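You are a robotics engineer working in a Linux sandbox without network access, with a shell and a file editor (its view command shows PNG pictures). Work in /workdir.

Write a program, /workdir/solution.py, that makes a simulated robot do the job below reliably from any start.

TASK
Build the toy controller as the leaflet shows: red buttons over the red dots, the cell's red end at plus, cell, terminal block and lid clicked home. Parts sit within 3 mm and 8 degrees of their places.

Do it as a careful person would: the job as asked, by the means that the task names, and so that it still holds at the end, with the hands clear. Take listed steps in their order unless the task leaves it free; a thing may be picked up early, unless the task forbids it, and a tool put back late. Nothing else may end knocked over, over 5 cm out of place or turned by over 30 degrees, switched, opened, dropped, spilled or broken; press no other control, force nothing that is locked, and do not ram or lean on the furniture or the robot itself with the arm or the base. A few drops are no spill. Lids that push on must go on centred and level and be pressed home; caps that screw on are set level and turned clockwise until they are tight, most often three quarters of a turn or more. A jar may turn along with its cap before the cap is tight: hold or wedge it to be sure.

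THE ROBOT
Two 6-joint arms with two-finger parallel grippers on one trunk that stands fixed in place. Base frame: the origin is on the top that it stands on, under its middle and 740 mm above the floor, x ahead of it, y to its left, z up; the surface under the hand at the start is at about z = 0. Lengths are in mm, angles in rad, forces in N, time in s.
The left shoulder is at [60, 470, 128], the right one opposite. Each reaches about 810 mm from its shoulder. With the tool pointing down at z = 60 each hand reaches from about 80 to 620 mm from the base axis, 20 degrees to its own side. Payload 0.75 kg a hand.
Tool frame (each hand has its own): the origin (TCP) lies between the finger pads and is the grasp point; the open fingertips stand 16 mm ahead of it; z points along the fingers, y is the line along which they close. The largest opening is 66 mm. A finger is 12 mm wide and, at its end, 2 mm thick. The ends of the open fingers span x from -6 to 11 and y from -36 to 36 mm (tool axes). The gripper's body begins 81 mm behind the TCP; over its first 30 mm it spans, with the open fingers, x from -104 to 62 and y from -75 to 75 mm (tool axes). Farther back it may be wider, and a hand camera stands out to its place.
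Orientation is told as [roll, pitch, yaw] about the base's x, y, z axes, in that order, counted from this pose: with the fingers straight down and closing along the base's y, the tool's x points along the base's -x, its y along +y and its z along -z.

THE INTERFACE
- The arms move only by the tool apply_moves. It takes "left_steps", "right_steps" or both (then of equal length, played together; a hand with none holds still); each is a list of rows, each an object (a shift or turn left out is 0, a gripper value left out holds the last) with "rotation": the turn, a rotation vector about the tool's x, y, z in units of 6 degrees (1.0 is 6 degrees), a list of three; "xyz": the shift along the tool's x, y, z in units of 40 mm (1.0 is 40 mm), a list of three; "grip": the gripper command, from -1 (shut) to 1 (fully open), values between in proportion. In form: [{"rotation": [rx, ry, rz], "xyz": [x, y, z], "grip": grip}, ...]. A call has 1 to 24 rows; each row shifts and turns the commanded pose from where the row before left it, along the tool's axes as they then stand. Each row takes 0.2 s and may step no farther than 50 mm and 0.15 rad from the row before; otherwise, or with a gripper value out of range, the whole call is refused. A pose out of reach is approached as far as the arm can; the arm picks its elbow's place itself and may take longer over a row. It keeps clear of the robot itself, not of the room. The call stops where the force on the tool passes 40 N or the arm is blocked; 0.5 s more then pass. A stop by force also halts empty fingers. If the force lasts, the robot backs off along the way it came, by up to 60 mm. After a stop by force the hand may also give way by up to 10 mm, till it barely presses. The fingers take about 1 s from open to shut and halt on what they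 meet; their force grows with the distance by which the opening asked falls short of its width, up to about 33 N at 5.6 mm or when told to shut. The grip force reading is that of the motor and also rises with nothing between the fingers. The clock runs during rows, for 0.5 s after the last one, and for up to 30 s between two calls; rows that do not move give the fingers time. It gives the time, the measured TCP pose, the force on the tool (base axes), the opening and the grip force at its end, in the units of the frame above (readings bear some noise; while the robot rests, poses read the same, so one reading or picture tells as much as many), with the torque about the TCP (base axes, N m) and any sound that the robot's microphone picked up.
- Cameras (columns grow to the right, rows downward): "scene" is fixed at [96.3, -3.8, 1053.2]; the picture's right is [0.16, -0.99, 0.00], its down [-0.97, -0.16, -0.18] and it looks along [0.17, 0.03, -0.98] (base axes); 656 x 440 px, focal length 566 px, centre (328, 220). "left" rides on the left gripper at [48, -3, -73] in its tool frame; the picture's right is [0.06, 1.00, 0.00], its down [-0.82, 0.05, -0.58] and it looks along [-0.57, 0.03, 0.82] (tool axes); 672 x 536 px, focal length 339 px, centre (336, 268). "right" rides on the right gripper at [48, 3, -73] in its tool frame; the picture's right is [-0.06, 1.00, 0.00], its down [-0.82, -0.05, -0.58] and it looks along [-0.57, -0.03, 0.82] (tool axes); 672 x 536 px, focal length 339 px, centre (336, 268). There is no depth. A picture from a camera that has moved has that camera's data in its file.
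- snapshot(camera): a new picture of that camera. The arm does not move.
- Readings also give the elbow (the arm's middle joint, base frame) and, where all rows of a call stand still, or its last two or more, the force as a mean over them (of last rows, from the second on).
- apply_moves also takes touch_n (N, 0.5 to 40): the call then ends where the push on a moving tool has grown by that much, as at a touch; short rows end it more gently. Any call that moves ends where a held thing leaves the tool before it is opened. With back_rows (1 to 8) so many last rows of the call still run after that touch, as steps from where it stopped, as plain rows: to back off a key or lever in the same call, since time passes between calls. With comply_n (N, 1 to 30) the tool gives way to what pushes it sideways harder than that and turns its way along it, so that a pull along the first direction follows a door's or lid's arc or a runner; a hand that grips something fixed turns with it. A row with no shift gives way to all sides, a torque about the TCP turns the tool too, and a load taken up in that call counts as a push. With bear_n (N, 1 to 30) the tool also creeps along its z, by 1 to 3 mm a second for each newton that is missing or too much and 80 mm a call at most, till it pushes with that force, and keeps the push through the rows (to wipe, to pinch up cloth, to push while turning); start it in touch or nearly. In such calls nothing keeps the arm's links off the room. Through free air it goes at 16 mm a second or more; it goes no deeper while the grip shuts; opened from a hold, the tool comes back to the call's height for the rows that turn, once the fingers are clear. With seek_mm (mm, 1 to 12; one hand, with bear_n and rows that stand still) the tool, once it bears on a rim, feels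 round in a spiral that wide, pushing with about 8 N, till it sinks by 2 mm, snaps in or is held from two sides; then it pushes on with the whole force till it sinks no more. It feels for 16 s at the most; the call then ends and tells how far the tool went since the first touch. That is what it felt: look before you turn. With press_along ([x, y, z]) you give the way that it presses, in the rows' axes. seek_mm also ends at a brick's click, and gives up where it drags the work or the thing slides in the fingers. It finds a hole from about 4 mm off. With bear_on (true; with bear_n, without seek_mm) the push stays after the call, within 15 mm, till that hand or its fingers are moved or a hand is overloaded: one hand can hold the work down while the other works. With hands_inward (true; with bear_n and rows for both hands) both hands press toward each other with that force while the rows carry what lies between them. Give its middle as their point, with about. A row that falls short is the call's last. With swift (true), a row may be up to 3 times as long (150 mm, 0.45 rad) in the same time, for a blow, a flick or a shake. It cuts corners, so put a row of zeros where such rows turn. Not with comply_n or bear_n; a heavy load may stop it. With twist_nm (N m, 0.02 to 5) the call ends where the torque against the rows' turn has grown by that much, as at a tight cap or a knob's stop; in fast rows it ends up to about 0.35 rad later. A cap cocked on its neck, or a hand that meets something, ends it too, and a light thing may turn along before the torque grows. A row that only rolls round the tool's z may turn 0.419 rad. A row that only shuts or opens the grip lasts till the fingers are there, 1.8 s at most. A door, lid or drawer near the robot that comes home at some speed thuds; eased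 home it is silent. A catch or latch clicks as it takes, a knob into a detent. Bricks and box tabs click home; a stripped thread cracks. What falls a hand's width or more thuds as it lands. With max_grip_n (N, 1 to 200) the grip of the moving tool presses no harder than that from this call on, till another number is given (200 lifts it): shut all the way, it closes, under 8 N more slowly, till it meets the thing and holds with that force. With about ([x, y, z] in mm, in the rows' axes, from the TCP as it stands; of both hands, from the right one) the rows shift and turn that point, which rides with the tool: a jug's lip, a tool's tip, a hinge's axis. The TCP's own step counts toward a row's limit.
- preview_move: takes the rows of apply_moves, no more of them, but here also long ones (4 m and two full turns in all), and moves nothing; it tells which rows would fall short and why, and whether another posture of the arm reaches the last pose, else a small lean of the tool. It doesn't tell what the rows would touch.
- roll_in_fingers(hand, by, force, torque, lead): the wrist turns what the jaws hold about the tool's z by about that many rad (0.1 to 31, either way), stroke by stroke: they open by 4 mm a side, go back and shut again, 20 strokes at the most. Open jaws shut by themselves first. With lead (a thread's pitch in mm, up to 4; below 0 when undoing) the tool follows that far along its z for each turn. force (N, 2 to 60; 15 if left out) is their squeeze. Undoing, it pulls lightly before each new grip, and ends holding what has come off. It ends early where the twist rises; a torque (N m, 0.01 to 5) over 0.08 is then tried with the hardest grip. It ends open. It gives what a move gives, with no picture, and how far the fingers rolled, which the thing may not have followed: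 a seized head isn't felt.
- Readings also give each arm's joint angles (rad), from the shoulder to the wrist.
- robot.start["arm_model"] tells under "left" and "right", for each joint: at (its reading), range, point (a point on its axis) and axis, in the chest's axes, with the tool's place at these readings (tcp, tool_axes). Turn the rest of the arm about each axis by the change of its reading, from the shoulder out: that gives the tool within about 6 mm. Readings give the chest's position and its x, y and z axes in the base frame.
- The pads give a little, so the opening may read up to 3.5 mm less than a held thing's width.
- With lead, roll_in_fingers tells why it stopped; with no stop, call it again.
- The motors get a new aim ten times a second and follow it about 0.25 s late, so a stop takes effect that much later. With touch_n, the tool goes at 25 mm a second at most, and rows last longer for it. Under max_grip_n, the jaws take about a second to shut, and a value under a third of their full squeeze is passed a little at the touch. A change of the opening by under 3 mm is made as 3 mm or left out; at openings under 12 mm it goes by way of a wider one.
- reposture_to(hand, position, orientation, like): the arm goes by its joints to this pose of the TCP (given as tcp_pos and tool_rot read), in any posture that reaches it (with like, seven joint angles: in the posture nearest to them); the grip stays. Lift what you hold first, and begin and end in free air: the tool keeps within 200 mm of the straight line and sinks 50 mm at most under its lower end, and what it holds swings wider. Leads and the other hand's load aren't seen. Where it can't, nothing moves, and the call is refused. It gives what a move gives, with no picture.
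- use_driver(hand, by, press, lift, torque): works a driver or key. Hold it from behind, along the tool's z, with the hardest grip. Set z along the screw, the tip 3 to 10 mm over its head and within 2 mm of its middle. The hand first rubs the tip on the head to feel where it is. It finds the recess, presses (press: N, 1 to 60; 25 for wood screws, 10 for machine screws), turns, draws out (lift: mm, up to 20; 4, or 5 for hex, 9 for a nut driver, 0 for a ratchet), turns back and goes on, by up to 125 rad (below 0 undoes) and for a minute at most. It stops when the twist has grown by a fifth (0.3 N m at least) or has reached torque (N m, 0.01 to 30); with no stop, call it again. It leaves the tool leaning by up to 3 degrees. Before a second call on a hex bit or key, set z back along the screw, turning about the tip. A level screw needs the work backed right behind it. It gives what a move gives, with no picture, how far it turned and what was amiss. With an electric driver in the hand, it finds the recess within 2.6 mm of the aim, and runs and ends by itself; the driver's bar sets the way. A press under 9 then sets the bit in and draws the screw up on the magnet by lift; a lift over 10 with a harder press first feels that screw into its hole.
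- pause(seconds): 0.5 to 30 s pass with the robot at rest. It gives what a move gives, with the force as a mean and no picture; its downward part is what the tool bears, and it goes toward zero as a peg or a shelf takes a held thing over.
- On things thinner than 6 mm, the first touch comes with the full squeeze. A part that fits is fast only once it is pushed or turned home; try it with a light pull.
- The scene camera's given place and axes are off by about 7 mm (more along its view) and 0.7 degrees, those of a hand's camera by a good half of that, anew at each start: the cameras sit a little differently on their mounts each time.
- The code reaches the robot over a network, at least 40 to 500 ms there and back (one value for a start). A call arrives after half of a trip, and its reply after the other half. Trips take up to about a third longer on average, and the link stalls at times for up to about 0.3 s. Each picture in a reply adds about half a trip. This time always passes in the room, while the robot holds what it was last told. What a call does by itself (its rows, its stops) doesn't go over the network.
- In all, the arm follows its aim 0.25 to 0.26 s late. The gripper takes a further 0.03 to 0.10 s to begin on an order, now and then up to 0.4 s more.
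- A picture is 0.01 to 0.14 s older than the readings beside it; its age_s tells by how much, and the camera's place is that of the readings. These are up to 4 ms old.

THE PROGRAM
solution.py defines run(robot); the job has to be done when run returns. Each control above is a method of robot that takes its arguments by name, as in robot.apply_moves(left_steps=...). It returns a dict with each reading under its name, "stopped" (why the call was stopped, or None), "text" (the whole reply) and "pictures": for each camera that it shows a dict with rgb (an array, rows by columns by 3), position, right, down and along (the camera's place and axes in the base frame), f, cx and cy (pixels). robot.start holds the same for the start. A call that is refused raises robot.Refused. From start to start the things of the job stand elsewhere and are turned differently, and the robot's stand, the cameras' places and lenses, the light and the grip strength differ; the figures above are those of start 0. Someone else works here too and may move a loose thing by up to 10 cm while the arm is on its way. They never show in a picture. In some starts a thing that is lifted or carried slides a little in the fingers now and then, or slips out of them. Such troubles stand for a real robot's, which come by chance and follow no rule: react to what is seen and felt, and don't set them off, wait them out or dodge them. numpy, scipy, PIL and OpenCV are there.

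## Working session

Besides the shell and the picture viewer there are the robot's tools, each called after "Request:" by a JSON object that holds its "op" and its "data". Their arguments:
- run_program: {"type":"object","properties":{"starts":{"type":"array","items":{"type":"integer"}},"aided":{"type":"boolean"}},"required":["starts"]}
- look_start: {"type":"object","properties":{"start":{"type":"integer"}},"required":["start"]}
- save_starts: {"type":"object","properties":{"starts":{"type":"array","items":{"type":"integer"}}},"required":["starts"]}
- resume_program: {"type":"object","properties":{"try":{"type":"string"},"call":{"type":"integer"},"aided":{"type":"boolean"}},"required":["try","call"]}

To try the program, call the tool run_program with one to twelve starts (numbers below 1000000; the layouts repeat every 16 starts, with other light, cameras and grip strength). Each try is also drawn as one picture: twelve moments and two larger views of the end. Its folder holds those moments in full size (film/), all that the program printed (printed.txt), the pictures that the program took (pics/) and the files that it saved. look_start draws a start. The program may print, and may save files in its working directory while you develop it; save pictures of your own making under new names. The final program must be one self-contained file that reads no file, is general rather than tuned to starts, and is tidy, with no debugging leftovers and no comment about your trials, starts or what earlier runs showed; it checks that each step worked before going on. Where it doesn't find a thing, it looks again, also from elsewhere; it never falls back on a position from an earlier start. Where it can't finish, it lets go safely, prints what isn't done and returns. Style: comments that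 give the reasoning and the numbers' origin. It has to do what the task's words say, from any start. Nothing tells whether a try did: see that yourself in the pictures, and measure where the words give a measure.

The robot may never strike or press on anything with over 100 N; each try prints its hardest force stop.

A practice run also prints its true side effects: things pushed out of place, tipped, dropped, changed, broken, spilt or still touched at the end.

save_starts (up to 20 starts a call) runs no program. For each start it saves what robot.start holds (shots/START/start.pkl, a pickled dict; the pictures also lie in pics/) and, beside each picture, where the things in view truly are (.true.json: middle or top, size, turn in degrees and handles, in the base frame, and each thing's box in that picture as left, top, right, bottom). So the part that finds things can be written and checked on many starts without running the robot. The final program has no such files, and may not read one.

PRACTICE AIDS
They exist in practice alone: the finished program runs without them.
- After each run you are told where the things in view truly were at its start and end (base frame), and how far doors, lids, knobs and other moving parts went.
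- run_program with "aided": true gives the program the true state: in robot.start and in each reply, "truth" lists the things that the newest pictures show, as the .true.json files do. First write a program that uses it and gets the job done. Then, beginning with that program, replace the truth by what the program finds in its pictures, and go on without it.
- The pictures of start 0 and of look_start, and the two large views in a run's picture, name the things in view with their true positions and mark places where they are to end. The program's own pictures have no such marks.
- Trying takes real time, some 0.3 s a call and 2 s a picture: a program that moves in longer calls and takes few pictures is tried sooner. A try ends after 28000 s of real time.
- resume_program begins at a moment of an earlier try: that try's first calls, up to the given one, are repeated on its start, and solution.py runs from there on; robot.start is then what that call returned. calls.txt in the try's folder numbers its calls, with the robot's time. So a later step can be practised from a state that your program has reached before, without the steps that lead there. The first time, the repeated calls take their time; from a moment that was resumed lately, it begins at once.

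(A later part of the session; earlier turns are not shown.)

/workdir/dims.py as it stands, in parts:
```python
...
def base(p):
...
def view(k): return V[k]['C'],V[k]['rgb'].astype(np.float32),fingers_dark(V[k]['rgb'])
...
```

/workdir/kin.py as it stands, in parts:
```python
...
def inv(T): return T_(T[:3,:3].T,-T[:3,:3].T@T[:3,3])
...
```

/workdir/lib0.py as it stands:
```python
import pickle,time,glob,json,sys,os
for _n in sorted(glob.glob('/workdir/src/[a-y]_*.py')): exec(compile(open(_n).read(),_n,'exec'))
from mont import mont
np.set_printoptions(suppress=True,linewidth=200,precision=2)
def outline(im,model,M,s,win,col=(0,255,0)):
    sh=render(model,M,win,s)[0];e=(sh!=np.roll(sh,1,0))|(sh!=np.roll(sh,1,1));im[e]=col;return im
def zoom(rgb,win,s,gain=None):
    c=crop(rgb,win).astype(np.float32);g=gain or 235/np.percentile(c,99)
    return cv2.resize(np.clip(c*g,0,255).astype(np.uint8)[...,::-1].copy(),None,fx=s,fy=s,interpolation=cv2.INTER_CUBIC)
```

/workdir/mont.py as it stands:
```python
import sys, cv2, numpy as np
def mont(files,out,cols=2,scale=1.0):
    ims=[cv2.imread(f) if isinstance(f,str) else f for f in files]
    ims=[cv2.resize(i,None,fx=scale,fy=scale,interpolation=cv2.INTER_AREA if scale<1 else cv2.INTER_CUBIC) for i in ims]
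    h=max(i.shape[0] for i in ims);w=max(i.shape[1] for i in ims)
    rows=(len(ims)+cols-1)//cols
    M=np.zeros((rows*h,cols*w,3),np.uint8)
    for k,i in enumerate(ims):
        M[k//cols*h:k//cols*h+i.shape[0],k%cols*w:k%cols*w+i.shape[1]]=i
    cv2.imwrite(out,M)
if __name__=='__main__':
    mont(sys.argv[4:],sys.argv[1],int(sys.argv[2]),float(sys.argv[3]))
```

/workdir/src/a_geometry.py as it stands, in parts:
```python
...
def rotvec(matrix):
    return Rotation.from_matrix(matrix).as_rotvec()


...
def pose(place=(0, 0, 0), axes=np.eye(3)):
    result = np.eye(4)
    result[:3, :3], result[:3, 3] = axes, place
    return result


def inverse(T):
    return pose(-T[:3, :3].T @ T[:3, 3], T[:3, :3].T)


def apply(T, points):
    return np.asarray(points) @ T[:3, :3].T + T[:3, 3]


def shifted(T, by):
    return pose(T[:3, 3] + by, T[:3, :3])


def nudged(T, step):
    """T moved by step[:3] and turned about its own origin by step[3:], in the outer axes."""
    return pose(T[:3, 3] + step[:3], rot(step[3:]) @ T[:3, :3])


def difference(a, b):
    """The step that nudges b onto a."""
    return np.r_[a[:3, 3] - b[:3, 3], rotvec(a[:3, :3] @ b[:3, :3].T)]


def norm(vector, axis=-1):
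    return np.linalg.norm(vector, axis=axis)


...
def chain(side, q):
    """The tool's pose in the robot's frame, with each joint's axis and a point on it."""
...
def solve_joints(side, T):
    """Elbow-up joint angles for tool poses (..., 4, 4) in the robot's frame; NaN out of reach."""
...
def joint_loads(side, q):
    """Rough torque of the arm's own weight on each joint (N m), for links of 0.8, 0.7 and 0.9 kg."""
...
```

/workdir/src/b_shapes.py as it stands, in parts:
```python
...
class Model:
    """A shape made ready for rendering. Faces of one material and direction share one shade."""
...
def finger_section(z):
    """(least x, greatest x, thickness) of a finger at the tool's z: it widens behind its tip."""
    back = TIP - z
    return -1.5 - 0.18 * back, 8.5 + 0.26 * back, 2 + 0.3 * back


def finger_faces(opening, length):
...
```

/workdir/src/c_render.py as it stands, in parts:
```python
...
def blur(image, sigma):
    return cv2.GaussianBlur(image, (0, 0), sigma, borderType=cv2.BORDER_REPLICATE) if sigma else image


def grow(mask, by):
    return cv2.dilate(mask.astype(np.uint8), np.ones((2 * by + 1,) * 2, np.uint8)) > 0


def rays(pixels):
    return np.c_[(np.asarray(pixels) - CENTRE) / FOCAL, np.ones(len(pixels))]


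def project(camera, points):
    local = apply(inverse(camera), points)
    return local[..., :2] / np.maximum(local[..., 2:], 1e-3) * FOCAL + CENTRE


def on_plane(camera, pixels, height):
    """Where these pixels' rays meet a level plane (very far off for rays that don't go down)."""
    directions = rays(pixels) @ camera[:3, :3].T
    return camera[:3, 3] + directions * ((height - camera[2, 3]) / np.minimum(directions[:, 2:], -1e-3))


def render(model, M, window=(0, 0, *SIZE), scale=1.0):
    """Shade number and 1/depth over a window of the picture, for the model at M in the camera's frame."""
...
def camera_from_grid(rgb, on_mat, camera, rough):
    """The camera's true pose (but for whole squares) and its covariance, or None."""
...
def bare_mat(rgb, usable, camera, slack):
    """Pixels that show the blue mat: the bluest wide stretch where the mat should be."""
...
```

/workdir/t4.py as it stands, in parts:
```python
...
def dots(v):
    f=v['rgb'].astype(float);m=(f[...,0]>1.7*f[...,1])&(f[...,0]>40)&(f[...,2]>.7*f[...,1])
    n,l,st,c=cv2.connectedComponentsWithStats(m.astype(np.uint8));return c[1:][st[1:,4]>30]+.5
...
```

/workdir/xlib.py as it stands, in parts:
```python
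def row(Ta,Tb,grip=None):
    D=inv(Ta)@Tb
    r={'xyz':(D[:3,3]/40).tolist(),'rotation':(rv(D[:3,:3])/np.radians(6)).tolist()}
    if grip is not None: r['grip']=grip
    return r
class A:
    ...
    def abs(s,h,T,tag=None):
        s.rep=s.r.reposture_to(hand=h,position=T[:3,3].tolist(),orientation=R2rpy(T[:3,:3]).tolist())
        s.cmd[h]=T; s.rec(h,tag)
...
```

```bash
cd /workdir
cat > src/d_calibration.py <<'E'


# ----------------------------------------------------------------------------- calibration

# The hand cameras' nominal places on the tools, as the start's readings give them.
NOMINAL_EYE = {"left": pose([47.78, -2.59, -73.84], Rotation.from_matrix(
                   [[0.0607, -0.8166, -0.574], [0.9982, 0.0498, 0.0346], [0.0003, -0.5751, 0.8181]]).as_matrix()),
               "right": pose([47.68, 2.74, -73.41], Rotation.from_matrix(
                   [[-0.0589, -0.8167, -0.574], [0.9983, -0.0483, -0.0337], [-0.0002, -0.575, 0.8181]]).as_matrix())}
# The robot faces the mat from about 290 mm; the pictures settle where it really stands.
NOMINAL_BASE = pose([-40, -290, 0], rz(np.pi / 2))


def cross_matrix(v):
    return np.cross(np.eye(3), v)


def fingertip_shift(rgb, eye):
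    """How far the open fingertips lie from where the camera at `eye` expects them (tool axes)."""
    light = np.log(blur(rgb.sum(2), 1) + 12)
    ends = []
    for s in (-1, 1):
        def corner(back, side, thick):
            section = finger_section(TIP - back)
            return section[side], s * (WIDE_OPEN / 2 + thick * section[2]), TIP - back
        # The three edges that form each fingertip's outline.
        ends += [(corner(0, 0, 0), corner(0, 1, 0)), (corner(0, 0, 0), corner(20, 0, 0)),
                 (corner(0, 1, 1), corner(20, 1, 1))]
    ends = np.repeat(np.array(ends), 8, 0)
    points = ends[:, 0] + np.tile(np.linspace(0.15, 0.85, 8), 6)[:, None] * (ends[:, 1] - ends[:, 0])
    across = (project(eye, ends[:, 1]) - project(eye, ends[:, 0]))[:, ::-1] * [1, -1]
    core = project(eye, points * [0, 1.05, 0] + [TIP_MIDDLE, 0, TIP - 10])
    outward = across * (np.sign(((project(eye, points) - core) * across).sum(1)) / norm(across))[:, None]

    def sample(pixels):
        return cv2.remap(light, (pixels - 0.5).astype(np.float32), None, cv2.INTER_LINEAR)

    best = np.zeros(3)
    for step, n in ((0.8, 15), (0.2, 6), (0.05, 5)):
        shifts = best + step * np.array(list(itertools.product(range(-n, n + 1), repeat=3)))
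        pixels, gap = project(eye, points + shifts[:, None]), outward * max(1, 2 * step)
        best = shifts[np.argmax(np.tanh((sample(pixels + gap) - sample(pixels - gap)) / 0.6).sum(1))]
    return best


class Calibration:
    """Where a tool and its camera truly are for given joint readings, learnt from all its pictures.

    The unknowns are the joints' zeros, their give per N m, the base's pose and the camera's mount.
    """
    SPREAD = np.r_[0.006, 0.01, 0.01, 0.05, 0.05, 0.05, [0.001] * 3, [0.005] * 3,
                   60, 30, 4, 0.01, 0.01, 0.06, 0.4, 0.4, 0.6, [0.007] * 3]
    READING_NOISE = 0.0007

    def __init__(self, side):
        self.side, self.sightings = side, []
        self.mount = NOMINAL_EYE[side]
        self.set(np.zeros(24))
        self.covariance = np.diag(self.SPREAD ** 2)

    def set(self, errors):
        self.errors = errors
        self.base = nudged(NOMINAL_BASE, errors[12:18])
        self.eye = nudged(np.eye(4), errors[18:]) @ self.mount

    def joint_errors(self, q):
        return self.errors[:6] + self.errors[6:12] * joint_loads(self.side, q)

    def tool(self, q):
        return self.base @ chain(self.side, q + self.joint_errors(q))[0]

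    def rough_joints(self, tools):
        """Readings for many tool poses at once, leaving out the slight give of the joints."""
        return solve_joints(self.side, inverse(self.base) @ tools) - self.errors[:6]

    def joints(self, tool):
        q = self.rough_joints(tool)
        return q - self.errors[6:12] * joint_loads(self.side, q)

    def linearised(self, q):
        """The camera's pose, and the nudge that each unknown gives it."""
        loads = joint_loads(self.side, q)
        tool, axes, at = chain(self.side, q + self.errors[:6] + self.errors[6:12] * loads)
        tool, axes, at = self.base @ tool, axes @ self.base[:3, :3].T, apply(self.base, at)
        camera = tool @ self.eye
        by_joints = np.vstack([np.cross(axes, camera[:3, 3] - at).T, axes.T])
        by_base, by_mount = np.eye(6), np.eye(6)
        by_base[:3, 3:] = -cross_matrix(camera[:3, 3] - self.base[:3, 3])
        by_mount[:3, 3:] = -cross_matrix(self.eye[:3, 3])
        return camera, np.hstack([by_joints, by_joints * loads, by_base, np.kron(np.eye(2), tool[:3, :3]) @ by_mount])

    def predict(self, q):
        """The camera's pose and how uncertain its place is (mm)."""
        camera, J = self.linearised(q)
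        return camera, np.sqrt(np.trace(J[:3] @ self.covariance @ J[:3].T))

    def learn(self, q, camera, covariance):
        self.sightings.append((q, camera, covariance + np.diag([0.1] * 3 + [0.0004] * 3) ** 2))
        early = len(self.sightings) < 8
        for _ in range(4 if early else 1):
            H = np.diag(self.SPREAD ** -2)
            g = -H @ self.errors
            for q, camera, covariance in self.sightings:
                expected, J = self.linearised(q)
                weight = np.linalg.inv(covariance + self.READING_NOISE ** 2 * J[:, :6] @ J[:, :6].T)
                miss = difference(camera, expected)
                if not early:       # a stray sighting must not spoil the rest
                    weight = weight / (1 + miss @ weight @ miss / 60)
                H, g = H + J.T @ weight @ J, g + J.T @ weight @ miss
            self.covariance = np.linalg.inv(H)
            self.set(self.errors + self.covariance @ g)


def squares_off(rgb, camera):
    """By how many whole squares the camera is misplaced, going by the housing's red dots."""
    red = (rgb[..., 0] > 1.55 * rgb[..., 1]) & (rgb[..., 0] > 1.4 * rgb[..., 2]) & (rgb[..., 0] > 50)
    _, _, stats, middles = cv2.connectedComponentsWithStats(red.view(np.uint8))
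    middles = middles[1:][stats[1:, cv2.CC_STAT_AREA] >= 8]
    if len(middles) < 4:
        return None
    gaps = (DOTS[:, None] - on_plane(camera, middles + 0.5, FLOOR)).reshape(-1, 3)
    squares = np.round(gaps / GRID_PITCH) * GRID_PITCH + 0.0
    shifts, votes = np.unique(squares[norm(gaps - squares) < 2], axis=0, return_counts=True)
    return shifts[np.argmax(votes)] if len(votes) and votes.max() >= 4 else None
E
cat > src/e_arm.py <<'E'


# ----------------------------------------------------------------------------- one arm

class Trouble(Exception):
    """A step went wrong; the job looks again and takes that step afresh."""


class View:
    """A hand picture in balanced colours, with the camera's pose and the pixels that can be trusted."""

    def __init__(self, camera, rgb, usable):
        self.camera, self.rgb, self.usable = camera, rgb, usable


MAT_COLOUR = np.array([70, 85, 100], np.float32)      # pictures are balanced to give the mat this colour


def between(a, b, share):
    return nudged(a, share * difference(b, a))


def rows_needed(a, b, mm, rad):
    step = difference(b, a)
    return max(1, int(np.ceil(max(norm(step[:3]) / mm, norm(step[3:]) / rad))))


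class Arm:
    """Moves one hand to true poses, allowing for its joints' friction, and takes its pictures."""

    def __init__(self, robot, side):
        self.robot, self.side = robot, side
        self.calibration = Calibration(side)
        self.gains, self.held = np.ones(3, np.float32), None
        self.read(robot.start)
        self.aim, self.heading, self.in_step = self.q, np.zeros(6), False
        # Each joint comes to rest off its aim by: bias + give * load - friction * way it last went.
        self.lag_terms = np.c_[np.zeros((6, 2)), [0.0065, 0.017, 0.011, 0.006, 0.005, 0.006]]
        self.lag_doubt = np.array([np.diag([0.005, 0.003, 0.4 * friction]) ** 2 for friction in self.lag_terms[:, 2]])

    def read(self, reply):
        """The joint angles and the tool's pose are read with independent noise, so both are used."""
        axes = Rotation.from_euler("xyz", reply[f"{self.side}_tool_rot"]).as_matrix() @ FINGERS_DOWN
        angles = np.delete(reply[f"{self.side}_joint angles"], 2) * JOINT_SIGN[self.side]
        other = solve_joints(self.side, pose(reply[f"{self.side}_tcp_pos"], axes))
        self.q = self.reading = np.where(abs(other - angles) < 0.01, (angles + other) / 2, angles)
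        self.opening, self.reply = reply[f"{self.side}_opening"], reply

    @property
    def tool(self):
        return self.calibration.tool(self.q)

    def lag_features(self, q, heading):
        return np.c_[np.ones(6), joint_loads(self.side, q), -heading]

    def lag(self, q, heading):
        return (self.lag_terms * self.lag_features(q, heading)).sum(1)

    def learn_lag(self, joints):
        features, surprise = self.lag_features(self.q, self.heading), self.q - self.aim - self.lag(self.q, self.heading)
        for j in np.nonzero(joints)[0]:
            spread = self.lag_doubt[j] @ features[j]
            gain = spread / (features[j] @ spread + 0.002 ** 2)
            self.lag_terms[j] += gain * surprise[j]
            self.lag_doubt[j] -= np.outer(gain, spread)

    def jump(self, q):
        """Goes to an absolute aim, which also tells us again what the robot's own aim is."""
        heading = np.sign(q - self.q)
        aim = q - self.lag(q, heading)
        T = chain(self.side, aim)[0]
        self.read(self.robot.reposture_to(
            hand=self.side, position=T[:3, 3].tolist(), like=np.insert(aim * JOINT_SIGN[self.side], 2, 0).tolist(),
            orientation=Rotation.from_matrix(T[:3, :3] @ FINGERS_DOWN).as_euler("xyz").tolist()))
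        self.aim, self.heading, self.in_step = aim, heading, not self.reply["stopped"]

    def follow(self, goals, opening=None, **options):
        """Passes through these joint readings, one a row. Gives why it stopped short, or None."""
        start, q, heading, aims = self.q, self.q, self.heading, [self.aim]
        unexplained = start - self.aim - self.lag(start, heading)
        for goal in goals:
            moves = abs(goal - q) > 0.0007
            heading, q = np.where(moves, np.sign(goal - q), heading), np.where(moves, goal, q)
            aims.append(q - self.lag(q, heading) - unexplained * np.exp(-((q - start) / 0.1) ** 2))
        rows, corners = [], [chain(self.side, aim)[0] for aim in aims]
        for a, b in zip(corners, corners[1:]):
            n = rows_needed(a, b, 49, 0.148)
            for k in range(n):
                step = inverse(between(a, b, k / n)) @ between(a, b, (k + 1) / n)
                rows.append({"xyz": (step[:3, 3] / 40).tolist(), "rotation": (rotvec(step[:3, :3]) / (6 * DEG)).tolist()})
        if opening is not None:
            rows[0]["grip"] = grip_value(opening)
        for k in range(0, len(rows), 24):
            self.read(self.robot.apply_moves(**{f"{self.side}_steps": rows[k:k + 24]}, **options))
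            short = [words for words in ("out of reach", "would meet") if words in self.reply["text"]]
            if self.reply["stopped"] or short:
                self.aim, self.heading, self.in_step = self.q, np.zeros(6), False
                return self.reply["stopped"] or short[0]
        self.aim, self.heading = aims[-1], heading
        if self.in_step and not options:
            self.learn_lag((abs(q - start) > 0.01) & (abs(self.q - q) < 0.02))
        return None

    def joints(self, tool):
        q = self.calibration.joints(tool)
        if np.isnan(q).any():
            raise Trouble("a pose is out of reach")
        return q

    def straight(self, start, goal, mm):
        n = rows_needed(start, goal, mm, 0.11)
        return [self.joints(between(start, goal, (k + 1) / n)) for k in range(n)]

    def grip(self, opening):
        self.read(self.robot.apply_moves(**{f"{self.side}_steps": [{"grip": grip_value(opening)}]}))

    def find_fingertips(self, pictures):
        """Corrects the camera's mount. In the mean of several pictures only the fingers stay sharp."""
        nominal = NOMINAL_EYE[self.side]
        self.calibration.mount = shifted(nominal, -fingertip_shift(np.mean(pictures, 0, np.float32), nominal))
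        self.calibration.set(self.calibration.errors)

    def look(self):
        picture = self.robot.snapshot(camera=self.side)["pictures"][self.side]
        told = solve_joints(self.side, pose(picture["position"], np.c_[picture["right"], picture["down"], picture["along"]])
                            @ inverse(NOMINAL_EYE[self.side]))
        reading = np.where(abs(told - self.reading) < 0.01, (told + self.reading) / 2, self.reading)
        rgb = np.asarray(picture["rgb"], np.float32)
        camera, doubt = self.calibration.predict(reading)
        fingers = render(Model(finger_faces(self.opening, 85)), inverse(self.calibration.eye))[0] > 0
        usable = ~grow(fingers, 4)
        mat = bare_mat(rgb, ~grow(fingers, 10), camera, min(doubt, 30))
        if mat.sum() > 4000:
            self.gains = MAT_COLOUR / np.median(rgb[mat], 0)
        found = camera_from_grid(rgb, ~grow(~mat, 3), camera, doubt > 2)
        rgb, self.q = rgb * self.gains, reading
        if found:
            measured, covariance = found
            if doubt > 4:
                shift = squares_off(rgb, measured)
            else:
                shift = np.round((camera[:3, 3] - measured[:3, 3]) / GRID_PITCH) * GRID_PITCH * [1, 1, 0]
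            if shift is not None and norm(measured[:3, 3] + shift - camera[:3, 3]) < 3 + 3 * doubt:
                camera = shifted(measured, shift)
                self.calibration.learn(reading, camera, covariance)
                self.q = self.joints(camera @ inverse(self.calibration.eye))
        return View(camera, rgb, usable)


def grip_value(opening):
    return float(np.clip(2 * opening / WIDE_OPEN - 1, -1, 1))
E
python3 - <<'E'
import numpy as np
v=np.array([1,2,3.]);w=np.array([.3,-1,2])
print(np.cross(np.eye(3),v)@w,np.cross(v,w))
E
grep -n "out of reach\|would meet" runs/00*/printed.txt | head
```

```text
[ 7.  -1.1 -1.6] [ 7.  -1.1 -1.6]
```

```bash
cd /workdir; cat > build.py <<'E'
import sys,glob
parts=sorted(glob.glob('/workdir/src/[a-y]_*.py'))
text=''.join(open(p).read() for p in parts)
for extra in sys.argv[1:]: text+='\n\n'+open(extra).read()
open('/workdir/solution.py','w').write(text)
compile(text,'solution.py','exec');print(len(text.split('\n')),'lines')
E
mkdir -p dev; cat > dev/logger.py <<'E'
import pickle,time,traceback
np.set_printoptions(suppress=True,linewidth=200,precision=2)
LOG=[]
class Spy:
    def __init__(s,robot): s._r=robot;s.start=robot.start;s.Refused=robot.Refused;LOG.append(('start',{},robot.start))
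    def __getattr__(s,name):
        def call(**k):
            r=getattr(s._r,name)(**k);LOG.append((name,k,r));return r
        return call
def save_log():
    pickle.dump(LOG,open('log.pkl','wb'))
E
cat > dev/survey.py <<'E'
def viewpoint(arm,point,distance,pixel=(336,150),want=None,pitches=(-30,-15,0,15),low=60):
    axes=np.array([rz(y)@ry(p*DEG)@FINGERS_DOWN for y in np.arange(24)*15*DEG for p in pitches])
    ray=rays([pixel])[0];sight=axes@arm.calibration.eye[:3,:3]@(ray/norm(ray))
    T=np.tile(np.eye(4),(len(axes),1,1));T[:,:3,:3]=axes;T[:,:3,3]=point-distance*sight-axes@arm.calibration.eye[:3,3]
    q=arm.calibration.rough_joints(T)
    ok=((q>JOINT_LOW)&(q<JOINT_HIGH)).all(1)&(T[:,2,3]>low+16)&(T[:,1,3]-104*T[:,1,0]<230+.3*T[:,2,3])&(T[:,1,3]<220)
    cost=abs(q-arm.q).max(1)*.5+abs(q[:,5])*.2+3*(1+sight[:,2]) if want is None else norm(sight-want)+.05*abs(q-arm.q).max(1)
    cost=np.where(ok,cost,9e9)
    return T[cost.argmin()] if ok.any() else None
def travel(arm,T,floor=90):
    a,b=arm.q,arm.joints(T);n=int(max(abs(b-a).max()/.1,norm(arm.tool[:3,3]-T[:3,3])/35))+1;goals=[]
    for u in np.r_[np.arange(1,n)/n,1-.25/n]:
        q=a+(b-a)*u;M=arm.calibration.tool(q);lift=min(floor,T[2,3]+20,arm.tool[2,3]+20)-M[2,3]
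        if lift>0:
            q2=arm.calibration.joints(shifted(M,UP*lift));q=q if np.isnan(q2).any() else q2
        goals.append(q)
    why=arm.follow(goals+[b])
    LOG.append(('moved',dict(side=arm.side,goal=b,aim=arm.aim,heading=arm.heading,q=arm.q,start=a),{}))
    if why:
        print('STOP',why,arm.reply['text'][:300]);arm.jump(b)
def see(arm,tag):
    t0=time.process_time();n=len(arm.calibration.sightings);pred,doubt=arm.calibration.predict(arm.reading)
    v=arm.look();good=len(arm.calibration.sightings)>n
    print(arm.side,tag,'doubt %.1f'%doubt,good,difference(v.camera,pred)*[1,1,1,1e3,1e3,1e3],arm.gains,'%.2fs'%(time.process_time()-t0))
    LOG.append(('view',dict(side=arm.side,tag=tag,camera=v.camera,gains=arm.gains,good=good,opening=arm.opening,eye=arm.calibration.eye,base=arm.calibration.base,q=arm.q),{}))
    return v
def park(arm):
    s=1 if arm.side=='left' else -1
    return solve_joints(arm.side,pose([300,400*s,150],rz(-.28*s)@FINGERS_DOWN))
def work(robot):
    arms={h:Arm(robot,h) for h in SHOULDER};truth=[]
    for h,arm in arms.items():
        arm.find_fingertips([robot.start['pictures'][h]['rgb']]);arm.jump(park(arm))
        print(h,'jump err',(arm.q-park(arm))*1e3,arm.reply['t'])
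    for h,arm in arms.items():
        s=-1 if h=='left' else 1
        pts=[(20*s,0),(70*s,20),(170*s,-70),(320*s,-70),(320*s,50),(170*s,50),(170*s,165),(320*s,165),(40*s,150)]
        for x,y in pts:
            T=viewpoint(arm,np.array([x,y,15]),250)
            if T is None: print('no viewpoint',x,y);continue
            travel(arm,T);see(arm,('survey',x,y));truth+=LOG[-2][2].get('truth',[])
        things=[]
        for t in truth:
            if not any(norm(np.array(t['centre'])-u['centre'])<4 for u in things): things.append(t)
        n=0
        for t in things:
            p=apply(arm.calibration.base,t['centre'])
            odd=t.get('tilt',0)>8 or any(w in t['name'] for w in('terminal','cell'))
            if p[0]*s>-5 and any(w in t['name'] for w in('switch','pad','terminal','cell')) and (odd or n<1):
                n+=not odd
                T=viewpoint(arm,p,135,(336,190),pitches=(-15,0),low=45)
                if T is None: print('no viewpoint',t);continue
                travel(arm,T);see(arm,('close',t['name'],p))
        travel(arm,arm.calibration.tool(park(arm)))
        print(h,'errors',arm.calibration.errors*np.r_[[1e3]*12,1,1,1,1e3,1e3,1e3,1,1,1,1e3,1e3,1e3]);print(arm.lag_terms.T*1e3,arm.reply['t'])
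    robot.snapshot(camera='scene')
def run(robot):
    t0=time.time()
    try: work(Spy(robot))
    except Exception: traceback.print_exc()
    save_log();print('wall',time.time()-t0,time.strftime('%X'))
E
python3 build.py dev/logger.py dev/survey.py
```

```text
867 lines
```

Request:
{"op": "run_program", "data": {"starts": [6,14], "aided": true}}

```text
start 6: the program ran to its end; ended at 71 s after 53 calls; force stops 0; side effects: none; picture: runs/006_start6/film.png
truly, at the start (base frame, mm): large micro switch middle [300.0, 336.0, 20.0], turned 169.0 degrees; large micro switch middle [257.0, 210.0, 20.0], turned 48.0 degrees; large micro switch middle [192.0, 280.0, 15.0], turned -37.0 degrees; large micro switch middle [204.0, 382.0, 9.0], turned 140.0 degrees; large micro switch middle [323.0, 176.0, 20.0], turned 79.0 degrees; large micro switch middle [358.0, 146.0, 20.0], turned -2.0 degrees; large micro switch middle [402.0, 285.0, 20.0], turned 176.0 degrees; large micro switch middle [411.0, 224.0, 20.0], turned -53.0 degrees; wooden key pad middle [263.0, -338.0, 7.0], turned 108.0 degrees; wooden key pad middle [445.0, -254.0, 21.0], turned 65.0 degrees; wooden key pad middle [473.0, -136.0, 21.0], turned 83.0 degrees; wooden key pad middle [384.0, -172.0, 21.0], turned -98.0 degrees; wooden key pad middle [365.0, -339.0, 7.0], turned -171.0 degrees; wooden key pad middle [388.0, -349.0, 7.0], turned -171.0 degrees; wooden key pad middle [335.0, -217.0, 21.0], turned 52.0 degrees; wooden key pad middle [279.0, -213.0, 21.0], turned -28.0 degrees
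truly, at the end (base frame, mm): large micro switch middle [300.0, 336.0, 20.0], turned 169.0 degrees; large micro switch middle [257.0, 210.0, 20.0], turned 48.0 degrees; large micro switch middle [192.0, 280.0, 15.0], turned -37.0 degrees; large micro switch middle [204.0, 382.0, 9.0], turned 140.0 degrees; large micro switch middle [323.0, 176.0, 20.0], turned 79.0 degrees; large micro switch middle [358.0, 146.0, 20.0], turned -2.0 degrees; large micro switch middle [402.0, 285.0, 20.0], turned 176.0 degrees; large micro switch middle [411.0, 224.0, 20.0], turned -53.0 degrees; wooden key pad middle [263.0, -338.0, 7.0], turned 108.0 degrees; wooden key pad middle [445.0, -254.0, 21.0], turned 65.0 degrees; wooden key pad middle [473.0, -136.0, 21.0], turned 83.0 degrees; wooden key pad middle [384.0, -172.0, 21.0], turned -98.0 degrees; wooden key pad middle [365.0, -339.0, 7.0], turned -171.0 degrees; wooden key pad middle [388.0, -349.0, 7.0], turned -171.0 degrees; wooden key pad middle [279.0, -213.0, 21.0], turned -28.0 degrees; rechargeable cell middle [473.0, 254.0, 18.0], turned 38.0 degrees
 True [ 0.41  0.79  0.15 -3.37  0.47  0.96] [1.08 1.18 1.25] 0.05s
left ('close', 'large micro switch', array([-330.17,   21.61,   21.92])) doubt 0.6 True [-0.4  -0.63 -0.64 -1.57 -2.23 -1.08] [1.11 1.21 1.28] 0.05s
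left ('close', 'large micro switch', array([-271.46,  -85.04,   17.16])) doubt 0.4 True [ 0.36 -0.39 -0.28  0.24  2.02  0.87] [1.11 1.21 1.28] 0.05s
left errors [  0.64  10.87   0.06 -76.82   2.24  18.69   0.    -0.24  -0.31  -1.12   0.46  -0.    52.86  19.34   2.59   7.11  -5.93  22.79   0.    -0.11  -0.35   9.41   2.37   0.37]
[[ 1.1   2.09  3.83 -0.93 -2.45  2.24]
 [ 0.    2.22  1.98  0.2   0.21  0.  ]
 [ 6.62 10.45  9.59  1.95  1.32  5.48]] 37.2
right ('survey', 20, 0) doubt 70.3 True [ 54.55   8.34   0.78 -12.31   5.96  17.45] [0.93 0.99 1.02] 0.07s
right ('survey', 70, 20) doubt 0.9 True [ 0.13 -0.33 -0.02  0.83 -1.7   0.23] [0.89 0.94 0.97] 0.06s
right ('survey', 170, -70) doubt 1.3 True [ 0.96 -0.04  0.06 -2.19 -1.5  -0.43] [0.88 0.92 0.95] 0.05s
right ('survey', 320, -70) doubt 1.9 True [ 1.12  0.48  0.4  -2.44  1.39 -0.52] [0.96 1.01 1.04] 0.05s
right ('survey', 320, 50) doubt 1.1 True [ 0.62 -0.61 -0.32  2.13  0.59 -0.36] [0.93 0.99 1.02] 0.05s
right ('survey', 170, 50) doubt 0.3 True [0.03 0.15 0.07 0.92 0.55 0.02] [0.95 1.   1.03] 0.05s
right ('survey', 170, 165) doubt 0.6 True [-0.19 -0.51  0.24  1.7  -0.43  0.45] [0.95 1.   1.02] 0.05s
right ('survey', 320, 165) doubt 0.7 True [ 0.78 -1.13 -0.03  0.56  2.65 -0.91] [0.9  0.96 0.98] 0.04s
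right ('survey', 40, 150) doubt 0.4 True [ 0.46 -0.67 -0.39 -0.64 -0.63  0.05] [0.89 0.93 0.96] 0.04s
right ('close', 'wooden key pad', array([353.71, -20.  ,   8.59])) doubt 0.9 True [-0.39 -0.1  -1.1   0.83 -2.81 -1.13] [0.95 1.   1.03] 0.04s
right ('close', 'wooden key pad', array([270.27, 162.44,  21.26])) doubt 0.3 True [ 0.86 -0.26 -0.27  1.77  4.98  1.14] [0.9  0.94 0.97] 0.05s
right ('close', 'wooden key pad', array([354.97,  81.93,   7.62])) doubt 0.3 True [-0.4  -0.41 -0.44  0.58 -2.31 -0.75] [0.93 0.99 1.02] 0.04s
right ('close', 'wooden key pad', array([365.05, 104.93,   7.18])) doubt 0.3 True [-0.19  0.2  -0.43  0.84 -0.65  1.04] [0.96 1.01 1.04] 0.04s
right errors [ -0.16   0.24  -0.75  10.71  -4.43 -23.09   0.    -0.04  -0.04   0.33  -0.51  -0.    54.59   8.15   0.98  -0.8    2.09  -3.56  -0.1   -0.13   0.13  -0.1    6.12  -0.45]
[[ 1.45  1.19 -2.77 -0.83  0.37 -0.21]
 [ 0.    2.3   3.74 -0.09  0.4  -0.  ]
 [ 4.23 10.16  6.31  1.38  3.78  4.04]] 70.2
wall 81.88783001899719 13:45:23

start 14: the program ran to its end; ended at 56 s after 51 calls; force stops 0; side effects: none; picture: runs/006_start14/film.png
truly, at the start (base frame, mm): large micro switch middle [274.0, 273.0, 20.0], turned 119.0 degrees; large micro switch middle [210.0, 125.0, 20.0], turned 70.0 degrees; large micro switch middle [189.0, 205.0, 14.0], turned -179.0 degrees; large micro switch middle [308.0, 255.0, 20.0], turned -85.0 degrees; large micro switch middle [516.0, 153.0, 5.0], turned 78.0 degrees; large micro switch middle [348.0, 238.0, 20.0], turned -96.0 degrees; large micro switch middle [483.0, 241.0, 20.0], turned 3.0 degrees; large micro switch middle [528.0, 75.0, 14.0], turned -67.0 degrees; wooden key pad middle [380.0, -330.0, 21.0], turned 152.0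 degrees; wooden key pad middle [452.0, -300.0, 21.0], turned -134.0 degrees; wooden key pad middle [433.0, -241.0, 21.0], turned 62.0 degrees; wooden key pad middle [302.0, -220.0, 21.0], turned -147.0 degrees; wooden key pad middle [271.0, -307.0, 21.0], turned -32.0 degrees; wooden key pad middle [406.0, -372.0, 21.0], turned 156.0 degrees; wooden key pad middle [325.0, -310.0, 18.0], turned -138.0 degrees; wooden key pad middle [408.0, -287.0, 21.0], turned 34.0 degrees
truly, at the end (base frame, mm): large micro switch middle [274.0, 273.0, 20.0], turned 119.0 degrees; large micro switch middle [210.0, 125.0, 20.0], turned 70.0 degrees; large micro switch middle [189.0, 205.0, 14.0], turned -179.0 degrees; large micro switch middle [308.0, 255.0, 20.0], turned -85.0 degrees; large micro switch middle [516.0, 153.0, 5.0], turned 78.0 degrees; large micro switch middle [348.0, 238.0, 20.0], turned -96.0 degrees; large micro switch middle [483.0, 241.0, 20.0], turned 3.0 degrees; large micro switch middle [528.0, 75.0, 14.0], turned -67.0 degrees; wooden key pad middle [380.0, -330.0, 21.0], turned 152.0 degrees; wooden key pad middle [452.0, -300.0, 21.0], turned -134.0 degrees; wooden key pad middle [433.0, -241.0, 21.0], turned 62.0 degrees; wooden key pad middle [302.0, -220.0, 21.0], turned -147.0 degrees; wooden key pad middle [271.0, -307.0, 21.0], turned -32.0 degrees; wooden key pad middle [406.0, -372.0, 21.0], turned 156.0 degrees; wooden key pad middle [325.0, -310.0, 18.0], turned -138.0 degrees; wooden key pad middle [408.0, -287.0, 21.0], turned 34.0 degrees
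-0.49 -0.4   0.51] [1.09 1.16 1.33] 0.06s
left ('close', 'large micro switch', array([-239.95, -100.96,   13.03])) doubt 0.4 True [ 0.01  0.31  0.57  1.4  -0.49 -0.56] [1.06 1.12 1.27] 0.05s
no viewpoint {'name': 'large micro switch', 'centre': [516.0, 153.0, 5.0], 'size': [28.0, 10.0, 19.0], 'yaw': 78.0, 'tilt': 90, 'foot_top_z': [0.0, 10.0]}
no viewpoint {'name': 'large micro switch', 'centre': [528.0, 75.0, 14.0], 'size': [28.0, 10.0, 19.0], 'yaw': -67.0, 'tilt': 90, 'foot_top_z': [0.0, 28.0]}
left errors [ -0.02  -1.83  -6.2    4.11 -23.67 -51.52   0.     0.22   0.29  -0.29   4.85  -0.     4.75  -0.46   0.38  -4.52  -0.15  -1.68  -0.28   0.1    0.17   4.13   4.34  -1.01]
[[-0.31 -3.93  3.83  0.62  2.43 -1.52]
 [ 0.    3.13  1.29  0.02  1.97  0.  ]
 [ 5.65  9.68  7.42  2.52  1.7   4.2 ]] 30.4
right ('survey', 20, 0) doubt 70.3 True [  6.72  10.35  -0.23 -17.28   6.86  73.46] [0.95 1.05 1.25] 0.07s
right ('survey', 70, 20) doubt 2.1 True [ 0.21 -2.29  0.6   0.68 -4.05 -1.41] [0.92 1.02 1.22] 0.07s
right ('survey', 170, -70) doubt 1.1 True [ 0.39 -0.16 -0.43 -0.34  1.36 -1.41] [0.83 0.94 1.11] 0.05s
right ('survey', 320, -70) doubt 1.4 True [ 0.26 -0.68 -0.22 -1.31  2.99 -1.02] [0.86 0.97 1.15] 0.05s
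right ('survey', 320, 50) doubt 1.0 True [ 1.6  -0.48 -0.3  -0.59  2.83  0.07] [0.81 0.91 1.08] 0.05s
right ('survey', 170, 50) doubt 0.4 True [ 0.38  0.16  0.47 -1.1   0.03  0.33] [0.9  1.01 1.2 ] 0.05s
right ('survey', 170, 165) doubt 0.5 True [ 0.33 -0.39  0.23 -0.12  1.49  0.25] [0.86 0.97 1.15] 0.05s
right ('survey', 320, 165) doubt 0.6 True [ 0.4  -0.2  -0.38 -0.03  2.35 -0.86] [0.84 0.94 1.12] 0.05s
right ('survey', 40, 150) doubt 0.6 True [ 0.37 -0.63  0.15  2.64 -0.17 -0.15] [0.86 0.98 1.15] 0.04s
right ('close', 'wooden key pad', array([297.12,  98.63,  22.04])) doubt 0.6 True [ 0.49 -0.44  0.74  2.46  1.77  1.21] [0.91 1.02 1.22] 0.05s
right ('close', 'wooden key pad', array([186.44,  21.19,  22.64])) doubt 0.3 True [ 0.38 -0.4   0.61 -0.66 -0.77 -1.33] [0.95 1.06 1.27] 0.05s
right ('close', 'wooden key pad', array([276.72,  43.56,  20.24])) doubt 0.3 True [ 0.44 -0.06  0.6   1.64  1.72  0.34] [0.91 1.01 1.2 ] 0.05s
right errors [ -0.27   7.37  -3.64  20.82   0.8  -80.72   0.     0.1    0.58   0.19   4.45   0.     4.63  10.63   1.17   5.83   1.68  -6.58  -0.29  -0.25  -0.11   1.46   2.42  -1.58]
[[-1.69  2.96 -2.67 -0.65 -1.48 -0.81]
 [ 0.    2.28  3.8   0.04  4.76  0.  ]
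 [ 6.15 10.85 10.36  1.49  3.31  5.33]] 56.3
wall 70.64077973365784 13:45:12
```

```bash
cd /workdir
cat >> dev/logger.py <<'E'
_out=open('debug.txt','w',buffering=1);_print=print
def print(*a,**k): _print(*a,**k,file=_out)
E
python3 - <<'E'
s=open('/workdir/dev/survey.py').read()
s=s.replace("pitches=(-15,0),low=45)","pitches=(-40,-30,-15,0),low=45)").replace("def viewpoint(arm,point,distance,pixel=(336,150),want=None,pitches=(-30,-15,0,15)","def viewpoint(arm,point,distance,pixel=(336,150),want=None,pitches=(-45,-30,-15,0,15)")
s=s.replace("        travel(arm,arm.calibration.tool(park(arm)))\n","        steps(arm,s)\n        if h=='left': extras(arm)\n        travel(arm,arm.calibration.tool(park(arm)))\n")
s=s.replace("def work(robot):",'''def wrist(arm,goal):
    tool,axes,at=chain(arm.side,arm.q);B=arm.calibration.base[:3,:3];tip=apply(tool,[3.5,0,20])
    J=np.vstack([B@np.cross(axes,tip-at).T,B@axes.T]);off=pose([3.5,0,20]);e=difference(goal@off,arm.tool@off)
    return arm.q+np.r_[0,0,0,np.linalg.solve(J[[0,1,5],3:],e[[0,1,5]])]
def steps(arm,s):
    rng=np.random.default_rng(int(abs(arm.q.sum())*1e6))
    def note(tag,goal,q0,aim0,h0,pic=True):
        qr=arm.q
        if pic: see(arm,('step',tag))
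        off=pose([3.5,0,20]);e=difference(arm.tool@off,goal@off);print('   STEP',tag,e*[1,1,1,1e3,1e3,1e3])
        LOG.append(('step',dict(side=arm.side,tag=tag,e=e,q0=q0,aim0=aim0,h0=h0,q=arm.q,aim=arm.aim,h=arm.heading,lag=arm.lag_terms.copy(),goal=arm.joints(goal),qr=qr),{}))
    for k in range(3):
        for _ in range(100):
            T=pose([s*rng.uniform(0,200),rng.uniform(0,110),110],rz(rng.uniform(0,6.3))@FINGERS_DOWN);q=arm.calibration.rough_joints(T)
            if ((q>JOINT_LOW)&(q<JOINT_HIGH)).all() and abs(q[5])<2: break
        else: continue
        st=(arm.q,arm.aim,arm.heading);travel(arm,T,130);note('arrive',T,*st,pic=False)
        T=shifted(T,-15*UP);st=(arm.q,arm.aim,arm.heading);arm.follow(arm.straight(arm.tool,T,6));note('down15',T,*st)
        st=(arm.q,arm.aim,arm.heading)
        if k==2: arm.follow([arm.joints(T)]*2);note('all',T,*st)
        else: arm.follow([wrist(arm,T)]*2);note('wrist',T,*st)
        T=shifted(arm.tool,-8*UP);st=(arm.q,arm.aim,arm.heading);arm.follow(arm.straight(arm.tool,T,3));note('down8',T,*st)
def extras(arm):
    for p,d,want in(((0,250,60),300,(.75,.3,-.55)),((-130,280,30),260,(.2,.7,-.6))):
        T=viewpoint(arm,np.array(p),d,(336,170),np.array(want),pitches=(-45,-30,-15,0))
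        if T is not None: travel(arm,T);see(arm,('extra',p))
def work(robot):''')
s=s.replace("print('wall',","_print('wall',")
open('/workdir/dev/survey.py','w').write(s)
E
python3 build.py dev/logger.py dev/survey.py
```

```text
897 lines
```

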